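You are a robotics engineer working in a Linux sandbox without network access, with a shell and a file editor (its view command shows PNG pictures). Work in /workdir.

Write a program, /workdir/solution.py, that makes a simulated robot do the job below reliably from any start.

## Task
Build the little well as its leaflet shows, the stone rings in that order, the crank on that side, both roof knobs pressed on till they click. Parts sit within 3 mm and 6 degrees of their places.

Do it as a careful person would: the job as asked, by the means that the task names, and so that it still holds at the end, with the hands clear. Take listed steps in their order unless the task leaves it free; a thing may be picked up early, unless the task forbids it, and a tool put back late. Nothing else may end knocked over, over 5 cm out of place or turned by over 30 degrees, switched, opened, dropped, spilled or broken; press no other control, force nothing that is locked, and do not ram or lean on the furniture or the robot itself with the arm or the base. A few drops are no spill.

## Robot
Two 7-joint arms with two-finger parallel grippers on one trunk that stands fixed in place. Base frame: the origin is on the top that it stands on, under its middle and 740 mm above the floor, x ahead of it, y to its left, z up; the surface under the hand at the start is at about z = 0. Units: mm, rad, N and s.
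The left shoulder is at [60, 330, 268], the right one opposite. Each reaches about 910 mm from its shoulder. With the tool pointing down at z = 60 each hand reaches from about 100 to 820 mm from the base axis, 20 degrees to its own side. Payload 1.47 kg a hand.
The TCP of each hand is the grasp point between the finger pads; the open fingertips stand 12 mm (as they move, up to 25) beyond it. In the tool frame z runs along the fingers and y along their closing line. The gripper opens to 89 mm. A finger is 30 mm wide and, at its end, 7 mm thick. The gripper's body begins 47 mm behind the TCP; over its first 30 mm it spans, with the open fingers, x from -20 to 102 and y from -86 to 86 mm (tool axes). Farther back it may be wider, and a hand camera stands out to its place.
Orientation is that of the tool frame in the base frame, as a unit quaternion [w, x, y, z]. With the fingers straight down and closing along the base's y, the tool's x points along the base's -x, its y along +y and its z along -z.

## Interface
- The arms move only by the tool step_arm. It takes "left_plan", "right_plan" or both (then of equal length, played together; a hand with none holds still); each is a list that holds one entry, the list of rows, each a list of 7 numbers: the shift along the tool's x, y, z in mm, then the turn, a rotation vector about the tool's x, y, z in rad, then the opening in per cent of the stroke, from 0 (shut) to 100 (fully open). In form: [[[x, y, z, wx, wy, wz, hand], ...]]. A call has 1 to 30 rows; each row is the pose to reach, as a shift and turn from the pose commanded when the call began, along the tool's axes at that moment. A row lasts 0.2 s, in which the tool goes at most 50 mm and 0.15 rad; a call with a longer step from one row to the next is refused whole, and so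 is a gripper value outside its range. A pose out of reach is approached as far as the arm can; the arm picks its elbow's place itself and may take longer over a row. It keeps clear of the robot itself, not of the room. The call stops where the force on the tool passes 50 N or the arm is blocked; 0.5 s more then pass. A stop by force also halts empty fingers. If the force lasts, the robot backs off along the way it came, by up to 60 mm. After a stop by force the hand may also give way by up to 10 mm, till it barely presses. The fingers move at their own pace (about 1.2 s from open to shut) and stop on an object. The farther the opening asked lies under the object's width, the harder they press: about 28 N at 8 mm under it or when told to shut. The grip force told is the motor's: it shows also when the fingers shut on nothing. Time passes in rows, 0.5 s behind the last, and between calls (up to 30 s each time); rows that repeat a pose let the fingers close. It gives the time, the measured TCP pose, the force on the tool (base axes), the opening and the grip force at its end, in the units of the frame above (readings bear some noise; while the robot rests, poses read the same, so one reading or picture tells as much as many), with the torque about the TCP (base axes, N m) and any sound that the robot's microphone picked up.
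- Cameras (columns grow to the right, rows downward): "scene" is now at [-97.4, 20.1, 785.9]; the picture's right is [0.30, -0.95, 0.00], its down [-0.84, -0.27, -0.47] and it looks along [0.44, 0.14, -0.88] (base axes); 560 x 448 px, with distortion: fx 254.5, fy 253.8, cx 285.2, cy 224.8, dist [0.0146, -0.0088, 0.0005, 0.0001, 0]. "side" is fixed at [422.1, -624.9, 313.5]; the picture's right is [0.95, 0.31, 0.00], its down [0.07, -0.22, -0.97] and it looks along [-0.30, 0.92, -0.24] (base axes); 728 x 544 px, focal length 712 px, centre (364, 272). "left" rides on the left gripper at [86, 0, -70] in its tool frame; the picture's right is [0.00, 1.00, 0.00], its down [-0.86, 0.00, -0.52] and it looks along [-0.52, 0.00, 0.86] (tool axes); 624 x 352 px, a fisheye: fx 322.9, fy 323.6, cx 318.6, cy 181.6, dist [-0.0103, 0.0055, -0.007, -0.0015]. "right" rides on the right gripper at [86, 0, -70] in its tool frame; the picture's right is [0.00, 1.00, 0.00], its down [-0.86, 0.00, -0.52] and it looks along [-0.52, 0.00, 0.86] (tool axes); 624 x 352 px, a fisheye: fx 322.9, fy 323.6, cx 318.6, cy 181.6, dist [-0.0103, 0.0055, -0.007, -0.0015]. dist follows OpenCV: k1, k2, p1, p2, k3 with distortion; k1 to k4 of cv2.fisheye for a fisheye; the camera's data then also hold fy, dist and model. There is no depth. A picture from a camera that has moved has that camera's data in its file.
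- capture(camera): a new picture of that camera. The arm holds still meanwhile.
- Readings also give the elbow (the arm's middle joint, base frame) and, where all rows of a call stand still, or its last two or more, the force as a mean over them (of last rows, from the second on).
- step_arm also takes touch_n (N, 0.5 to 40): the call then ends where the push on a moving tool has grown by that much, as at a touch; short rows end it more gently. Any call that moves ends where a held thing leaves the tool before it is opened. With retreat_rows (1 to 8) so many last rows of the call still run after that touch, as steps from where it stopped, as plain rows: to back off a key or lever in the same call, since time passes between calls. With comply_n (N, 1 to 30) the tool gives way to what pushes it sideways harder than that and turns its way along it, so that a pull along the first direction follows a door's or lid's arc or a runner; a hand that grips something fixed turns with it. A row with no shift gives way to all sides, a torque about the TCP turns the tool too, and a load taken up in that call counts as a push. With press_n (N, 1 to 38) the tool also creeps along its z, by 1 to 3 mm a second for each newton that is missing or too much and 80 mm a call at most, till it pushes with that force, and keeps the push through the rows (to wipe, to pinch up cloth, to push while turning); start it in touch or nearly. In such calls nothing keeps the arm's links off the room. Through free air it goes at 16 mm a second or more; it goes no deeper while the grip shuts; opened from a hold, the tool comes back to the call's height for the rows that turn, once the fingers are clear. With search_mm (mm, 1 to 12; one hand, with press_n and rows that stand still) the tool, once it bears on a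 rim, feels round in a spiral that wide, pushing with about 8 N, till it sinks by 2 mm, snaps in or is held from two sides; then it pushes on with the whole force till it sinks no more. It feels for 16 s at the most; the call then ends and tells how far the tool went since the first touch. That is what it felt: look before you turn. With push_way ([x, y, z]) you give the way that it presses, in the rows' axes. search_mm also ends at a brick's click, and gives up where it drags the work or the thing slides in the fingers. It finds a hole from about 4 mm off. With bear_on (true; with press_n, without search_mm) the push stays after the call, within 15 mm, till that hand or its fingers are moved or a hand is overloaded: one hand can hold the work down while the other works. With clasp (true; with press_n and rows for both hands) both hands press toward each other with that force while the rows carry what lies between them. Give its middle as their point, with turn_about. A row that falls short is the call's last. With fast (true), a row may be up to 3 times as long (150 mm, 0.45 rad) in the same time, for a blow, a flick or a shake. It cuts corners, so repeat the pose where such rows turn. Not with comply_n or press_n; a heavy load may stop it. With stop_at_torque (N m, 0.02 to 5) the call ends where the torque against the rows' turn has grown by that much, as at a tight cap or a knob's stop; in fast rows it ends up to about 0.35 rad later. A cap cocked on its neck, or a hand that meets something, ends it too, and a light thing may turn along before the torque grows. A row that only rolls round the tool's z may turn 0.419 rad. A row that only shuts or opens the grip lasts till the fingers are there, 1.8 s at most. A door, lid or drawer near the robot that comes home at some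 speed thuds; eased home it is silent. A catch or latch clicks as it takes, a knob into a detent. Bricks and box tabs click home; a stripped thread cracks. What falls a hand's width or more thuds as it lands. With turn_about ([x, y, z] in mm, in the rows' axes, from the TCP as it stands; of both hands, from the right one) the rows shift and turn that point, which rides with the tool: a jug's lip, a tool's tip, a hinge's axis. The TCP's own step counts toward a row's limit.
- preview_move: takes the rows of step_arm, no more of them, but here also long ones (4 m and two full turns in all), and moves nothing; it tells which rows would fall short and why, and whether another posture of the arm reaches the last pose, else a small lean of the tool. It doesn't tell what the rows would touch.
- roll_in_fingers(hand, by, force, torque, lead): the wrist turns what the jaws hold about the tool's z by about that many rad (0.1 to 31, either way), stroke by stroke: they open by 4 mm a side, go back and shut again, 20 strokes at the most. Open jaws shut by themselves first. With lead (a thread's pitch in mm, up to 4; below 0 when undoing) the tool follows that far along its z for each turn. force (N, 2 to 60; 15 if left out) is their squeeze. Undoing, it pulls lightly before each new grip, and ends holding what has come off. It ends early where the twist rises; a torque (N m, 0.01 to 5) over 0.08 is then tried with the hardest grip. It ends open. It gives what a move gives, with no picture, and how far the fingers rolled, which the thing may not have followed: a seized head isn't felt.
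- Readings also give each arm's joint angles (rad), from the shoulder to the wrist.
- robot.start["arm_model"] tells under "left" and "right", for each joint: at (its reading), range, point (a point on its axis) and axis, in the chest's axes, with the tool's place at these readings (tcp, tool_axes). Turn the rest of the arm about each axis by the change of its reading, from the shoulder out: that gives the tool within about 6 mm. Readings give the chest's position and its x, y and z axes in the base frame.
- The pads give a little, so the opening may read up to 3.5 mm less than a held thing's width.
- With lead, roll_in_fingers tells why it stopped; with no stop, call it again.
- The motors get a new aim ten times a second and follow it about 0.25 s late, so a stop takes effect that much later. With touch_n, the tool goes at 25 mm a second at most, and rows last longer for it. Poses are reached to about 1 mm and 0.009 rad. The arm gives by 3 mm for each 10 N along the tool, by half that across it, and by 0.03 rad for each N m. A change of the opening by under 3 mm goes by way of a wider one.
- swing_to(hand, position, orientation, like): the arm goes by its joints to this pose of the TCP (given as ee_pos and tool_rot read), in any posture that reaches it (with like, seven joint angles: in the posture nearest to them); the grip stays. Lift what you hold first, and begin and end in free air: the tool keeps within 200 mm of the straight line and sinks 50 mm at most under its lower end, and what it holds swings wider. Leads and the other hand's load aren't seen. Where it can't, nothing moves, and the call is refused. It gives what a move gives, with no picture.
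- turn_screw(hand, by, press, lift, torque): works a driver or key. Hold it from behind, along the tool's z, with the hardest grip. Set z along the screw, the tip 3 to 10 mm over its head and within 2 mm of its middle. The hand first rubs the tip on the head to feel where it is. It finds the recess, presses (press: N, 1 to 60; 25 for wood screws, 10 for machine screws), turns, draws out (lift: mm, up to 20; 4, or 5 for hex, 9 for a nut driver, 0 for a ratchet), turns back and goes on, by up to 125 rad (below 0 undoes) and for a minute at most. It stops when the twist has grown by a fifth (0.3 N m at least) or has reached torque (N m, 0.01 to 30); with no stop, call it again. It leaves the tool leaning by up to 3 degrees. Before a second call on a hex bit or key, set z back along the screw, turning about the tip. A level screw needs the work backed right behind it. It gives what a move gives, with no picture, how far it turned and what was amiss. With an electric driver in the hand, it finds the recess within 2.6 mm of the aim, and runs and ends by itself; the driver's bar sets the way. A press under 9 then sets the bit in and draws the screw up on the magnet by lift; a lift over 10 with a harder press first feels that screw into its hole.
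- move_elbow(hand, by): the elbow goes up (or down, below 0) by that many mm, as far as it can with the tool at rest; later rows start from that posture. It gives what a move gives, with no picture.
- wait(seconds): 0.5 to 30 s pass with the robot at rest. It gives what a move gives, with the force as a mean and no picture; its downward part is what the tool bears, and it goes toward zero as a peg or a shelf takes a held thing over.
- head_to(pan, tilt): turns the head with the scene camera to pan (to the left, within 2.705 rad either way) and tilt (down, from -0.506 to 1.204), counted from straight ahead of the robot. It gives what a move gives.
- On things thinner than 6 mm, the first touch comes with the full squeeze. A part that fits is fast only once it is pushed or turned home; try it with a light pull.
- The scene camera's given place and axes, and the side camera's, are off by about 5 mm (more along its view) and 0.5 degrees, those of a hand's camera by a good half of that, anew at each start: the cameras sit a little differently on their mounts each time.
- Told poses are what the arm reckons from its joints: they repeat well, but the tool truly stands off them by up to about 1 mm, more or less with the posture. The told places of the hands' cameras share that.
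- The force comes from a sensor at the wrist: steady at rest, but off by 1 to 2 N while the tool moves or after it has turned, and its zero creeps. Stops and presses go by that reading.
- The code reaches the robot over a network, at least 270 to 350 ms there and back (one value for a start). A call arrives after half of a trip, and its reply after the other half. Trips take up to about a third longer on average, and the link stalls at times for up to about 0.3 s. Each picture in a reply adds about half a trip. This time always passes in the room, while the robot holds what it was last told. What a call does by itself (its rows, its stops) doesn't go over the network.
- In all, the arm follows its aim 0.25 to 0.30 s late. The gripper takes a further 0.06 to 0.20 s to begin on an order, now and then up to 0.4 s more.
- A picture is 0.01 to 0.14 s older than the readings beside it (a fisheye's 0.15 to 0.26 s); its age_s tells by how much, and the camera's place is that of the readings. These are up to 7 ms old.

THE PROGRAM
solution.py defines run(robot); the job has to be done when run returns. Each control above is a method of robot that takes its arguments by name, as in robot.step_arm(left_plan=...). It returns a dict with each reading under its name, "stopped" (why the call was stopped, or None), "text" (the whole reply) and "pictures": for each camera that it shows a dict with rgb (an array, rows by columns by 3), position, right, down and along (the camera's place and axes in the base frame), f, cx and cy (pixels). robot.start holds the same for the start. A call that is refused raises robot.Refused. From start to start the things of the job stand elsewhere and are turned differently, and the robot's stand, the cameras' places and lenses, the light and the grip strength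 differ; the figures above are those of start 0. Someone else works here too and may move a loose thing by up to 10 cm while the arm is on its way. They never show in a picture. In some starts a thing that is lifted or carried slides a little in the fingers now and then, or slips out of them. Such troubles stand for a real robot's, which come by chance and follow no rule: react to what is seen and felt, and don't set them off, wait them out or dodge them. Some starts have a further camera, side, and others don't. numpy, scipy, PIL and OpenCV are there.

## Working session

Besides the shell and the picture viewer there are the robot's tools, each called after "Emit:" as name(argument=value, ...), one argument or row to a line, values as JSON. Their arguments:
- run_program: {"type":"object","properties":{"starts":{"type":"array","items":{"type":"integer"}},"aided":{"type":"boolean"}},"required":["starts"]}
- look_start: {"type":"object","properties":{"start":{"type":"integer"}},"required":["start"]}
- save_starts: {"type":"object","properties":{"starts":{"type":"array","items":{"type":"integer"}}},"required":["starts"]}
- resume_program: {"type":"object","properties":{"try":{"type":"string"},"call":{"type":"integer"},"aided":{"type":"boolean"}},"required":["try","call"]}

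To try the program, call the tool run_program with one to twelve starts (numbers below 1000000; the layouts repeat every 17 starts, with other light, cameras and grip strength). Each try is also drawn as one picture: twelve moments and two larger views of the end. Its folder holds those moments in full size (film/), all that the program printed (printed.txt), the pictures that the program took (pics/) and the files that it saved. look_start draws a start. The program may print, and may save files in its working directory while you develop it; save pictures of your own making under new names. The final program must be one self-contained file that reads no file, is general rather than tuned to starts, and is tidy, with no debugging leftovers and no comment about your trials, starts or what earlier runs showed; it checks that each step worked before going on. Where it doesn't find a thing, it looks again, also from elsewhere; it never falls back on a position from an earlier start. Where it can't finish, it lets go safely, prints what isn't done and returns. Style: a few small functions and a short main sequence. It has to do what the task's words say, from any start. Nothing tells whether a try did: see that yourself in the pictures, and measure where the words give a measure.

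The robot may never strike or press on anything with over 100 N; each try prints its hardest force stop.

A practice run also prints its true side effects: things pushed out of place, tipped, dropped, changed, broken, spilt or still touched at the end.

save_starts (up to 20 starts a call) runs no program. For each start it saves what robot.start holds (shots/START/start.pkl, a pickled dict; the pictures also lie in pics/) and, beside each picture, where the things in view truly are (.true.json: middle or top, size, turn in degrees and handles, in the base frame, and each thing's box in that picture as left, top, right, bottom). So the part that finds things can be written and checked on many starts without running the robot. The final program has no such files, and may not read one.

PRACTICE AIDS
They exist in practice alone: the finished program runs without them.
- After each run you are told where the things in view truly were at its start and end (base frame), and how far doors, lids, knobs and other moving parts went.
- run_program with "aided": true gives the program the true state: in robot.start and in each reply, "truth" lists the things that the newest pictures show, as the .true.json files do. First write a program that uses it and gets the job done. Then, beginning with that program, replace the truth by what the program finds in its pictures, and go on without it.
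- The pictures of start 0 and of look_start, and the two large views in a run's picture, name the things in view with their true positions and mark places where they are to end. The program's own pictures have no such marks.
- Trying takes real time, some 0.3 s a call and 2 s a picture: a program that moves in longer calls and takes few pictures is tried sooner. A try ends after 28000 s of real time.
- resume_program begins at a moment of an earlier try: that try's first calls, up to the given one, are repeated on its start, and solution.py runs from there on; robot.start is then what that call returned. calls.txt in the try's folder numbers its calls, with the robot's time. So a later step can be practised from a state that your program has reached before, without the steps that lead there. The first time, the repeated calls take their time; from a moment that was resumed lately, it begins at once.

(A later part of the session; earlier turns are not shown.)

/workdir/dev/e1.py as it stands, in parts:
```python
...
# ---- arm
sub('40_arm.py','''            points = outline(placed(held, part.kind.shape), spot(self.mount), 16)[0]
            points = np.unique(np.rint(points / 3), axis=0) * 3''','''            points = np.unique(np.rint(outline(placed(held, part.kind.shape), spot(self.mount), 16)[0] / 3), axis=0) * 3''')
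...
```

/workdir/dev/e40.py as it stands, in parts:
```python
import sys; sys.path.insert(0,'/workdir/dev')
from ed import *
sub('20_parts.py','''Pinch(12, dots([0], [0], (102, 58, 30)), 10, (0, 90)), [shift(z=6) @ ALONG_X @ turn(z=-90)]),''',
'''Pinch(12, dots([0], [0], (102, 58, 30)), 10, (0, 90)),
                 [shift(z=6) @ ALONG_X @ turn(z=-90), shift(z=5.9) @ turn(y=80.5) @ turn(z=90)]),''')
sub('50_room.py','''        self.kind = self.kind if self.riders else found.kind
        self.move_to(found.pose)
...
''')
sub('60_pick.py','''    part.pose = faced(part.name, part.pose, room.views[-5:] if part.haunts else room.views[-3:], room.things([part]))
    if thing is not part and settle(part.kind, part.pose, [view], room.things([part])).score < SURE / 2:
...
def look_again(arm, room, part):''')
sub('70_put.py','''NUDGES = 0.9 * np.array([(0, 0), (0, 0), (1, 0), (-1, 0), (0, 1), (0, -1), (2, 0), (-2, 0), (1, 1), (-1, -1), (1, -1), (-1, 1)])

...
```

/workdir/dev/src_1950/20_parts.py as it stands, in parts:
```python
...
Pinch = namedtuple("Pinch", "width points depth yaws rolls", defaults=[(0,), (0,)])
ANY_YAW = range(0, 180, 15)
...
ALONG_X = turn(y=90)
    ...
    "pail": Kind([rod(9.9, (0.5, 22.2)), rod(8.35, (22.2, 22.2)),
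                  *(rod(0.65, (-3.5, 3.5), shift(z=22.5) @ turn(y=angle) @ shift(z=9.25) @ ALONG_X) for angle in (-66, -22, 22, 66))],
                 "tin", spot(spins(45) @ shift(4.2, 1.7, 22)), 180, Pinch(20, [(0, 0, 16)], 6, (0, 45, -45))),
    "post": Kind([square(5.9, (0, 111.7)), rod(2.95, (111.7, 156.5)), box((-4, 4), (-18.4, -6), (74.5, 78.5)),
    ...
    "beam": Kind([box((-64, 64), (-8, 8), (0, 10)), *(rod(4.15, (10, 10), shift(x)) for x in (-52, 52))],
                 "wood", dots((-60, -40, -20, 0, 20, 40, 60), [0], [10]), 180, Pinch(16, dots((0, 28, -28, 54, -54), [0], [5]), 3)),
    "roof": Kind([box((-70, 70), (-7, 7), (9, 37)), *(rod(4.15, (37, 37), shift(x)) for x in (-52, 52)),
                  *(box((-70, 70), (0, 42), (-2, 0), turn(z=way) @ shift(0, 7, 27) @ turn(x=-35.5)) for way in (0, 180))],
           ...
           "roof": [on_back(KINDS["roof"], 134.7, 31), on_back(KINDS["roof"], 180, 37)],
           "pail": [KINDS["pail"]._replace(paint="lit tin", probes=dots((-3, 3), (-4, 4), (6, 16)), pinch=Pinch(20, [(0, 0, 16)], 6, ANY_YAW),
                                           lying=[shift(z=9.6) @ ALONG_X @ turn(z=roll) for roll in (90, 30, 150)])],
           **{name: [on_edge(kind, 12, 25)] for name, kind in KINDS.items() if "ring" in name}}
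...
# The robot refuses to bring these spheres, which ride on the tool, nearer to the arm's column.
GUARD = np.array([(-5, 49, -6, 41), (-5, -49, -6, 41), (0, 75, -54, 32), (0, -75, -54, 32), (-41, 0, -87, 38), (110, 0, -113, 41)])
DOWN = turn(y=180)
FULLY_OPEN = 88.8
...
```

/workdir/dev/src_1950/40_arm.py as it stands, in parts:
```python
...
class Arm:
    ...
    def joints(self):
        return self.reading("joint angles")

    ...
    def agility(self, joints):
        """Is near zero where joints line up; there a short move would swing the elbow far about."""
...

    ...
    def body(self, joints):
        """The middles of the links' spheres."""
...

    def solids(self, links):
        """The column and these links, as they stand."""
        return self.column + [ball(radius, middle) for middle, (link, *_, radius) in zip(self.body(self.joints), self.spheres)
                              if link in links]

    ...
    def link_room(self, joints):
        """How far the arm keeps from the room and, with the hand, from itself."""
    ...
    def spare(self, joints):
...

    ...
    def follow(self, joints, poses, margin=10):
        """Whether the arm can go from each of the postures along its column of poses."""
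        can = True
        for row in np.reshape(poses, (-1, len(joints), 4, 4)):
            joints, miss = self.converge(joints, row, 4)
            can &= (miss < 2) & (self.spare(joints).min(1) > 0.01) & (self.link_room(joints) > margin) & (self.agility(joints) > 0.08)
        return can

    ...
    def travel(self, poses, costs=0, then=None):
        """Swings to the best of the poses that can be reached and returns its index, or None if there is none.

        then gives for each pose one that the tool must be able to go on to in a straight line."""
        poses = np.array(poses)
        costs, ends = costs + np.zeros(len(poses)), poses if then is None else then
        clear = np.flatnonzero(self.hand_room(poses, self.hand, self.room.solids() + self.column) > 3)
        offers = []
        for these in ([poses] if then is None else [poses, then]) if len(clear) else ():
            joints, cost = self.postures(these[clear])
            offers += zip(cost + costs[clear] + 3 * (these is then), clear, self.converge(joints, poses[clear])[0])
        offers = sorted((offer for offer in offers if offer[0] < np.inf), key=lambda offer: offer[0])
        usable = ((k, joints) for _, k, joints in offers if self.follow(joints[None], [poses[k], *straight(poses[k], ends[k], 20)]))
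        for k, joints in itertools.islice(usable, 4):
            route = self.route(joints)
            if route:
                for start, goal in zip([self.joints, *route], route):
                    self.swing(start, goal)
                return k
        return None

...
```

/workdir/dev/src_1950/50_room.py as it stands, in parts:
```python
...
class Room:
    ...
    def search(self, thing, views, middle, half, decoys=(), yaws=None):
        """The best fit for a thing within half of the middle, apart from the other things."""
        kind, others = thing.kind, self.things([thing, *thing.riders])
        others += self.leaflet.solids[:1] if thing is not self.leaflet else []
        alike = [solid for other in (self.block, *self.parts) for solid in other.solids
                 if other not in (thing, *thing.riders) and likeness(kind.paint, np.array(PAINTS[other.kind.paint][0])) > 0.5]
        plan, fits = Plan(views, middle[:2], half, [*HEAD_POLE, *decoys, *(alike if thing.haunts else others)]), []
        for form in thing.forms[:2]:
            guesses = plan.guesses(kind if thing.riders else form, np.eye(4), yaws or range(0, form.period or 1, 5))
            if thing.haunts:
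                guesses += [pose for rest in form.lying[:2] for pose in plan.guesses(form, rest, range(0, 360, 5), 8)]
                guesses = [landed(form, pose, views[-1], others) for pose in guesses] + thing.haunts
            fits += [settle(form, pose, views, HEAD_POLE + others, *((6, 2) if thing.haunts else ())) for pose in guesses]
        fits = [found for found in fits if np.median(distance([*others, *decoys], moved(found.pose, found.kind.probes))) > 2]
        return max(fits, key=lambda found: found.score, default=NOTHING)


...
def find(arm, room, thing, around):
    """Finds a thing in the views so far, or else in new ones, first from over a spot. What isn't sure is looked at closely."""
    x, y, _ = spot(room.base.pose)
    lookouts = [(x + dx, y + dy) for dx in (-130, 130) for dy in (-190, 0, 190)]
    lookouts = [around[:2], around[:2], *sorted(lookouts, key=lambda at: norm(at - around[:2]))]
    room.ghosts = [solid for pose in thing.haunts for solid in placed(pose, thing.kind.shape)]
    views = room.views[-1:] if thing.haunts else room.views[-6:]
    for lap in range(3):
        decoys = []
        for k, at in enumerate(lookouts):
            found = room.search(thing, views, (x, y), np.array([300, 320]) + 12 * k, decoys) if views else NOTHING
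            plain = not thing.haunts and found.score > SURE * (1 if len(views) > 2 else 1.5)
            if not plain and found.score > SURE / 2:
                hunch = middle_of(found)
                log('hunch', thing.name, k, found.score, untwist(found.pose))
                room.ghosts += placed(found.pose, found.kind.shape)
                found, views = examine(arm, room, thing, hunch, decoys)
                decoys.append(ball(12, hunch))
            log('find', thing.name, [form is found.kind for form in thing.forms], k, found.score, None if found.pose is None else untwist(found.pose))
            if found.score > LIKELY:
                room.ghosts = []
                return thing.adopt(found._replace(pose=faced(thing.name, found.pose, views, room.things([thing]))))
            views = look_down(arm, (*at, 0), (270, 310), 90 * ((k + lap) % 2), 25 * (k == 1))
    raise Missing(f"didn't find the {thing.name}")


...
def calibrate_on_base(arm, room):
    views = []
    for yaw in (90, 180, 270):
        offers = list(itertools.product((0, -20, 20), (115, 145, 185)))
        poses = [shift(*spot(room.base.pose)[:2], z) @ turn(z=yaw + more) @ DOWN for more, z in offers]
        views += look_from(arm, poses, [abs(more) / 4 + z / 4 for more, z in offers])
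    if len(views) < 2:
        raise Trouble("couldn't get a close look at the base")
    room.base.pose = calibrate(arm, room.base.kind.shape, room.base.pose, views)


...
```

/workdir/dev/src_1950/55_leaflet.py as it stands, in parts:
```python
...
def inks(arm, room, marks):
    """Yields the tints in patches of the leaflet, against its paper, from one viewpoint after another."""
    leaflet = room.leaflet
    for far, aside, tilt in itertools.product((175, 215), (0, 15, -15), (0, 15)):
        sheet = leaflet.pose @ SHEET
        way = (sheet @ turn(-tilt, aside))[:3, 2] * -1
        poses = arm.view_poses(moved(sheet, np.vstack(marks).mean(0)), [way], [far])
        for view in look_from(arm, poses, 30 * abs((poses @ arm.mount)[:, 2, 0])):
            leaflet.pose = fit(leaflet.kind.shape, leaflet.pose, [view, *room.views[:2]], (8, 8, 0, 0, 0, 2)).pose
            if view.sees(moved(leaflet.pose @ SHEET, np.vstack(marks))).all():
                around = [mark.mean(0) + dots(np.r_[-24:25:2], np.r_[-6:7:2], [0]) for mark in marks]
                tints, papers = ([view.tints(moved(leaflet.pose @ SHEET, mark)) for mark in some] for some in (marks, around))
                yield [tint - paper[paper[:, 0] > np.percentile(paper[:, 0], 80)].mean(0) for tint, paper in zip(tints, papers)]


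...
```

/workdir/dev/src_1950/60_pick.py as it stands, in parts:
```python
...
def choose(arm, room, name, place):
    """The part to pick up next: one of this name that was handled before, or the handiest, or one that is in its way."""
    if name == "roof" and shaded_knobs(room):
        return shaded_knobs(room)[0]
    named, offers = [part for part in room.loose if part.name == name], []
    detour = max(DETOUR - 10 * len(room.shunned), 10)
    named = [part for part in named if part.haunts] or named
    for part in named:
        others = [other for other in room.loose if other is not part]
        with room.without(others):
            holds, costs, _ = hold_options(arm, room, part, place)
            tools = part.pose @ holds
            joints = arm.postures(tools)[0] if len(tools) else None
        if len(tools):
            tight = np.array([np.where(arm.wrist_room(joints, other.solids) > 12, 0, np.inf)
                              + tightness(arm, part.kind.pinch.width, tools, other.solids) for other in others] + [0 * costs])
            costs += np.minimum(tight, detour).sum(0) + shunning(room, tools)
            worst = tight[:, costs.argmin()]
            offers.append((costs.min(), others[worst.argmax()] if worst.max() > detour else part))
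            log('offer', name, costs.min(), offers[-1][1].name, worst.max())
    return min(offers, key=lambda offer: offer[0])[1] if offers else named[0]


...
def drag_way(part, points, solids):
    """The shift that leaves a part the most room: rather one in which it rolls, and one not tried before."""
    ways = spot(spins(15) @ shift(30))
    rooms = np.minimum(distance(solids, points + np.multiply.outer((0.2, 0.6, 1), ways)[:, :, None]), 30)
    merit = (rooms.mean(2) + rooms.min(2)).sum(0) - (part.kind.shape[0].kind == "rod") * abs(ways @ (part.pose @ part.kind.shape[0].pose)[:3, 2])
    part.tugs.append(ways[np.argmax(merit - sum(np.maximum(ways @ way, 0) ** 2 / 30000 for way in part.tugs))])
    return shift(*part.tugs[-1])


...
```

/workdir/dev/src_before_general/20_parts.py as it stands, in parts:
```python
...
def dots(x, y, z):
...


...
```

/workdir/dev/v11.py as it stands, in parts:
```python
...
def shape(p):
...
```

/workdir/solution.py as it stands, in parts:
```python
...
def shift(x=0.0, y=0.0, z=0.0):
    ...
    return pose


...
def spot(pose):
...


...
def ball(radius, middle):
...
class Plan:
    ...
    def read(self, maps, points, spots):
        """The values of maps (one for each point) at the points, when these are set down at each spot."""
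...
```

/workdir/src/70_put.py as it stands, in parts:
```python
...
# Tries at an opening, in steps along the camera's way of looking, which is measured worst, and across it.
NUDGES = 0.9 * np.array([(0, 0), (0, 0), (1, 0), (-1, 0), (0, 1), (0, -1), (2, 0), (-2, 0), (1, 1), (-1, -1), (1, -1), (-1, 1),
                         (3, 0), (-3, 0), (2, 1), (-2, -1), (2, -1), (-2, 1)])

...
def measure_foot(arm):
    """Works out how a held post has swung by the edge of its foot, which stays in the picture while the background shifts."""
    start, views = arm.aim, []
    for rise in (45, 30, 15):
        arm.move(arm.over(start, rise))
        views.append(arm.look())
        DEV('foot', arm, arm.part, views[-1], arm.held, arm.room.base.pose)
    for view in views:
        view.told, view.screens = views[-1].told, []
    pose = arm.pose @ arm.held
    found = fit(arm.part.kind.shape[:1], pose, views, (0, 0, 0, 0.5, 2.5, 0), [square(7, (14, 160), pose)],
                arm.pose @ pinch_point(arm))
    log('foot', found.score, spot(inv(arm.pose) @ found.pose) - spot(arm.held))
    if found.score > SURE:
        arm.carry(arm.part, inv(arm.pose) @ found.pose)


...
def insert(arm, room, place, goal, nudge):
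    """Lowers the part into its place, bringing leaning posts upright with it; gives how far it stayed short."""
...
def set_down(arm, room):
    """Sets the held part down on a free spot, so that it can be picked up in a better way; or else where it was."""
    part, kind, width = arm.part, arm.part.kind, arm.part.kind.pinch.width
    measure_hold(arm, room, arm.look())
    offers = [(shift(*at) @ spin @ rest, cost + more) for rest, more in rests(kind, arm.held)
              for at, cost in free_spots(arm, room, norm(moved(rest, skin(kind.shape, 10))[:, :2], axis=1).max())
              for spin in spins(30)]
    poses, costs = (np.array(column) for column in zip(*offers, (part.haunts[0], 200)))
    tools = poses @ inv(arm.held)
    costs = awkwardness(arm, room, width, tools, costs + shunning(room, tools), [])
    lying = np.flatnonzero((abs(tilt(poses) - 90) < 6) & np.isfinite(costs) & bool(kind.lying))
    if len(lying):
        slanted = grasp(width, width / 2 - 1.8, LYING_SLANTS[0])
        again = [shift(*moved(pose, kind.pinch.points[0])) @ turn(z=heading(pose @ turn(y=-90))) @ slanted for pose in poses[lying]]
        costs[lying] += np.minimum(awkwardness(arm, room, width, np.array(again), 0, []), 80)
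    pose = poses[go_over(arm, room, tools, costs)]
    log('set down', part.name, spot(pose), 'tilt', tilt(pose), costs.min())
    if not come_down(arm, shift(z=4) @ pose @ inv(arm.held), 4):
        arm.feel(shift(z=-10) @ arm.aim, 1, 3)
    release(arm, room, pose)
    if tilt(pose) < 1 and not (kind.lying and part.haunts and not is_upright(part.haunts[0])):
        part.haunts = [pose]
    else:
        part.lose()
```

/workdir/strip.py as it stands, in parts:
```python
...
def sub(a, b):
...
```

```bash
cd /workdir; export OMP_NUM_THREADS=1 OPENBLAS_NUM_THREADS=1; cp solution.py dev/before_wrap.py
python3 - <<'P'
import sys; sys.path.insert(0,'/workdir/dev')
from ed import *
sub('20_parts.py','''@ shift(z=9.25) @ ALONG_X) for angle in (-66, -22, 22, 66))],''','''@ shift(z=9.25) @ ALONG_X)
                    for angle in (-66, -22, 22, 66))],''')
sub('20_parts.py','''[0], [10]), 180, Pinch(16, dots((0, 28, -28, 54, -54), [0], [5]), 3)),''','''[0], [10]), 180,
                 Pinch(16, dots((0, 28, -28, 54, -54), [0], [5]), 3)),''')
sub('20_parts.py','''(6, 16)), pinch=Pinch(20, [(0, 0, 16)], 6, ANY_YAW),''','''(6, 16)),
                                           pinch=Pinch(20, [(0, 0, 16)], 6, ANY_YAW),''')
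sub('20_parts.py','''(0, -75, -54, 32), (-41, 0, -87, 38)''','''(0, -75, -54, 32),
                  (-41, 0, -87, 38)''')
sub('40_arm.py','''        return self.column + [ball(radius, middle) for middle, (link, *_, radius) in zip(self.body(self.joints), self.spheres)
                              if link in links]''','''        return self.column + [ball(radius, middle)
                              for middle, (link, *_, radius) in zip(self.body(self.joints), self.spheres) if link in links]''')
sub('40_arm.py','''can &= (miss < 2) & (self.spare(joints).min(1) > 0.01) & (self.link_room(joints) > margin) & (self.agility(joints) > 0.08)''',
'''can &= ((miss < 2) & (self.spare(joints).min(1) > 0.01) & (self.link_room(joints) > margin)
                    & (self.agility(joints) > 0.08))''')
sub('40_arm.py','''in offers if self.follow(joints[None], [poses[k]''','''in offers
                  if self.follow(joints[None], [poses[k]''')
sub('50_room.py','''                 if other not in (thing, *thing.riders) and likeness''','''                 if other not in (thing, *thing.riders)
                 and likeness''')
sub('50_room.py','''first from over a spot. What isn't sure is looked at closely."""''','''first from over a spot.

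    What isn't sure is looked at closely."""''')
sub('55_leaflet.py','''for mark in some] for some in (marks, around))''','''for mark in some]
                                 for some in (marks, around))''')
sub('55_leaflet.py','''80)].mean(0) for tint, paper in zip''','''80)].mean(0)
                       for tint, paper in zip''')
sub('60_pick.py','''tools, other.solids) for other in others] + [0 * costs])''','''tools, other.solids)
                              for other in others] + [0 * costs])''')
sub('60_pick.py','''    merit = (rooms.mean(2) + rooms.min(2)).sum(0) - (part.kind.shape[0].kind == "rod") * abs(ways @ (part.pose @ part.kind.shape[0].pose)[:3, 2])''',
'''    merit = ((rooms.mean(2) + rooms.min(2)).sum(0)
             - (part.kind.shape[0].kind == "rod") * abs(ways @ (part.pose @ part.kind.shape[0].pose)[:3, 2]))''')
sub('70_put.py','''(-2, 0), (1, 1), (-1, -1), (1, -1), (-1, 1),
                         (3, 0)''','''(-2, 0), (1, 1), (-1, -1),
                         (1, -1), (-1, 1), (3, 0)''')
sub('70_put.py','''by the edge of its foot, which stays in the picture while the background shifts."""''','''by the edge of its foot, which stays put while the background shifts."""''')
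sub('70_put.py','''@ slanted for pose in poses[lying]]''','''@ slanted
                 for pose in poses[lying]]''')
P
python3 strip.py; python3 - <<'P'
import ast
def tree(f):
    t=ast.parse(open(f).read())
    for n in ast.walk(t):
        if isinstance(n,(ast.FunctionDef,ast.ClassDef,ast.Module)) and ast.get_docstring(n): n.body=n.body[1:] or [ast.Pass()]
    return t
print(ast.dump(tree('solution.py'))==ast.dump(tree('dev/before_wrap.py')))
# unused locals / args
for fn in ast.walk(ast.parse(open('solution.py').read())):
    if isinstance(fn,ast.FunctionDef):
        st={n.id for n in ast.walk(fn) if isinstance(n,ast.Name) and isinstance(n.ctx,ast.Store)}|{a.arg for a in fn.args.args}
        ld={n.id for n in ast.walk(fn) if isinstance(n,ast.Name) and isinstance(n.ctx,ast.Load)}
        if st-ld-{'_','self'}: print(fn.name,st-ld-{'_','self'})
P
python3 -c "import solution"; grep -nE "open\(|pickle|truth|log\(|DEV|RESUME|time\." solution.py; grep -n "#" solution.py | cut -c1-170; awk 'length>125' solution.py; sed -n '/^def prepare/,$p' solution.py
```

```text
True
351:        tint = np.log(self.rgb + 1) @ np.float32([[1 / 3, 1, 0], [1 / 3, -1, 1], [1 / 3, 0, -1]])
20:# ---------------------------------------------------------------- poses and solids
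79:Solid = namedtuple("Solid", "kind pose half")  # a flat one is only an outline, as of a hole
192:# ---------------------------------------------------------------- the kit and the robot as solids
194:# A paint is a tint and its spread; a tint is log brightness, red over green and green over blue against the table.
202:# The probes are points that show the paint; after a turn by the period about z the part looks the same.
203:# If it can fall over, it then lies in one of these poses. If it is tipped up, a roll about x brings it down again.
205:# The fingers close on this width, along y turned by one of the yaws and of the rolls, at one of the points
206:# (the first is the one to build with); their tips reach so deep past that point.
243:KNOB_TOP = 168  # over the foot of its post
292:# The arm stretched upward, from its foot with y outward: link, the ends of a capsule and its radius.
300:# The robot refuses to bring these spheres, which ride on the tool, nearer to the arm's column.
331:# ---------------------------------------------------------------- pictures and fitting shapes to them
614:# ---------------------------------------------------------------- an arm
645:        self.clicks = 0  # how many knobs have been heard to click on and not to pop off since
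649:        # Near the end of a rolling joint's range the arm would swing its elbow about by itself.
967:# ---------------------------------------------------------------- finding things
969:SURE, LIKELY = 0.24, 0.19  # the least scores of a fit that are believed: at first sight, and after a close look
1243:# ---------------------------------------------------------------- reading the leaflet
1245:# Patches of the sheet: the flanks of the rings in steps 2 and 3, in the order in which they go on,
1246:# and the two ends of the well as drawn from above, where the crank may stand out.
1251:# Where a part belongs on the base, how far above that it meets what guides it, the sockets whose posts do that,
1252:# and how far aside it may seem to sit: until the roof is on, the posts may lean with it.
1309:# ---------------------------------------------------------------- ways to hold a part
1313:GAPS = (7, 5, 3.5, 2.5)  # between each open finger and the part
1314:SWAY = 3  # how far the roof may stand off where it was seen
1315:DETOUR = 35  # what it costs to set a part down on the way
1439:# ---------------------------------------------------------------- picking up
1523:    return inv(hold) @ turn(z=45 * round(spin / 45))  # flat sides come to lie against the pads
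1582:# ---------------------------------------------------------------- putting in place
1584:# Tries at an opening, in steps along the camera's way of looking, which is measured worst, and across it.
1732:            # It met the rim early or late, so it is farther or nearer along the camera's line of sight than it seemed.
1817:# ---------------------------------------------------------------- setting down on the way
1875:# ---------------------------------------------------------------- the job
def prepare(arm, room):
    """Looks the kit over and reads the leaflet, anew after trouble; gives the steps."""
    room.wall = 13 + arm.leftmost()
    room.idle_arm = park(Arm(arm.robot, "right", room))
    for _ in range(3):
        try:
            survey(arm, room)
            return read_steps(arm, room)
        except Trouble as trouble:
            print(f"Looking anew: {trouble}")
            park(arm)
            room.forget_kit()
    raise Trouble("couldn't make out the kit and its leaflet, so nothing is built")


def free_hand(arm, room):
    """Gets the hand empty and up."""
    if not arm.part and arm.grip == 0:
        arm.set_grip(min(arm.opening + 8, FULLY_OPEN))
    lift(arm, room)
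    if arm.part:
        set_down(arm, room)


def regroup(arm, room):
    """Frees the hand, and finds any part that has left the fingers."""
    free_hand(arm, room)
    for part in room.parts:
        if part.pose is None:
            find(arm, room, part, spot(arm.pose))


def advance(arm, room, part, place):
    """Brings a part nearer to its place, or out of the way if it has none; tells whether it is then in its place."""
    if not (place and sits(room, part, place, room.views[-4:])):
        if not pick(arm, room, part, place):
            return False
        put(arm, room, place)
        if not sits(room, part, place, side_views(arm)):
            raise Trouble(f"the {part.name} doesn't sit right")
    knobs = sum(other.name == "knob" for other in (part, *room.base.riders))
    if arm.clicks < knobs:
        press_home(arm, room, knobs)
        if not sits(room, part, place, side_views(arm)):
            raise Trouble("the knob doesn't sit right")
    return True


def fit_part(arm, room, name, place):
    """Does one step of the leaflet, trying anew after trouble."""
    room.shunned = []
    for _ in range(24):
        part = None
        try:
            regroup(arm, room)
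            part = choose(arm, room, name, place)
            if advance(arm, room, part, place if part.name == name else None):
                return room.base.riders.append(part)
        except Missing:
            raise
        except Trouble as trouble:
            print(f"Trying anew: {trouble}")
            room.shunned.append(arm.pose)
            if part and part.pose is not None and part not in room.block.riders:
                part.lose()
            if len(room.shunned) >= 10:
                break
    raise Trouble(f"gave up on the {name}")


def withdraw(arm, room):
    """Sets down what the hand still holds and takes the arm out of the way."""
    try:
        free_hand(arm, room)
        park(arm)
    except Trouble as trouble:
        print(f"Couldn't withdraw: {trouble}")


def run(robot):
    room = Room()
    arm = Arm(robot, "left", room)
    try:
        for name, place in prepare(arm, room):
            fit_part(arm, room, name, place)
        straighten(arm, room)
    except Trouble as trouble:
        print(f"Not done: {trouble}.", *(f"A {part.name} isn't fitted." for part in room.loose))
    withdraw(arm, room)
```

```bash
cd /workdir; cp solution.py dev/final_1950.py; md5sum solution.py; wc -l solution.py
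```

```text
d5ed1fe86b04a10b42d2603da9ce06a2  solution.py
1965 solution.py
```

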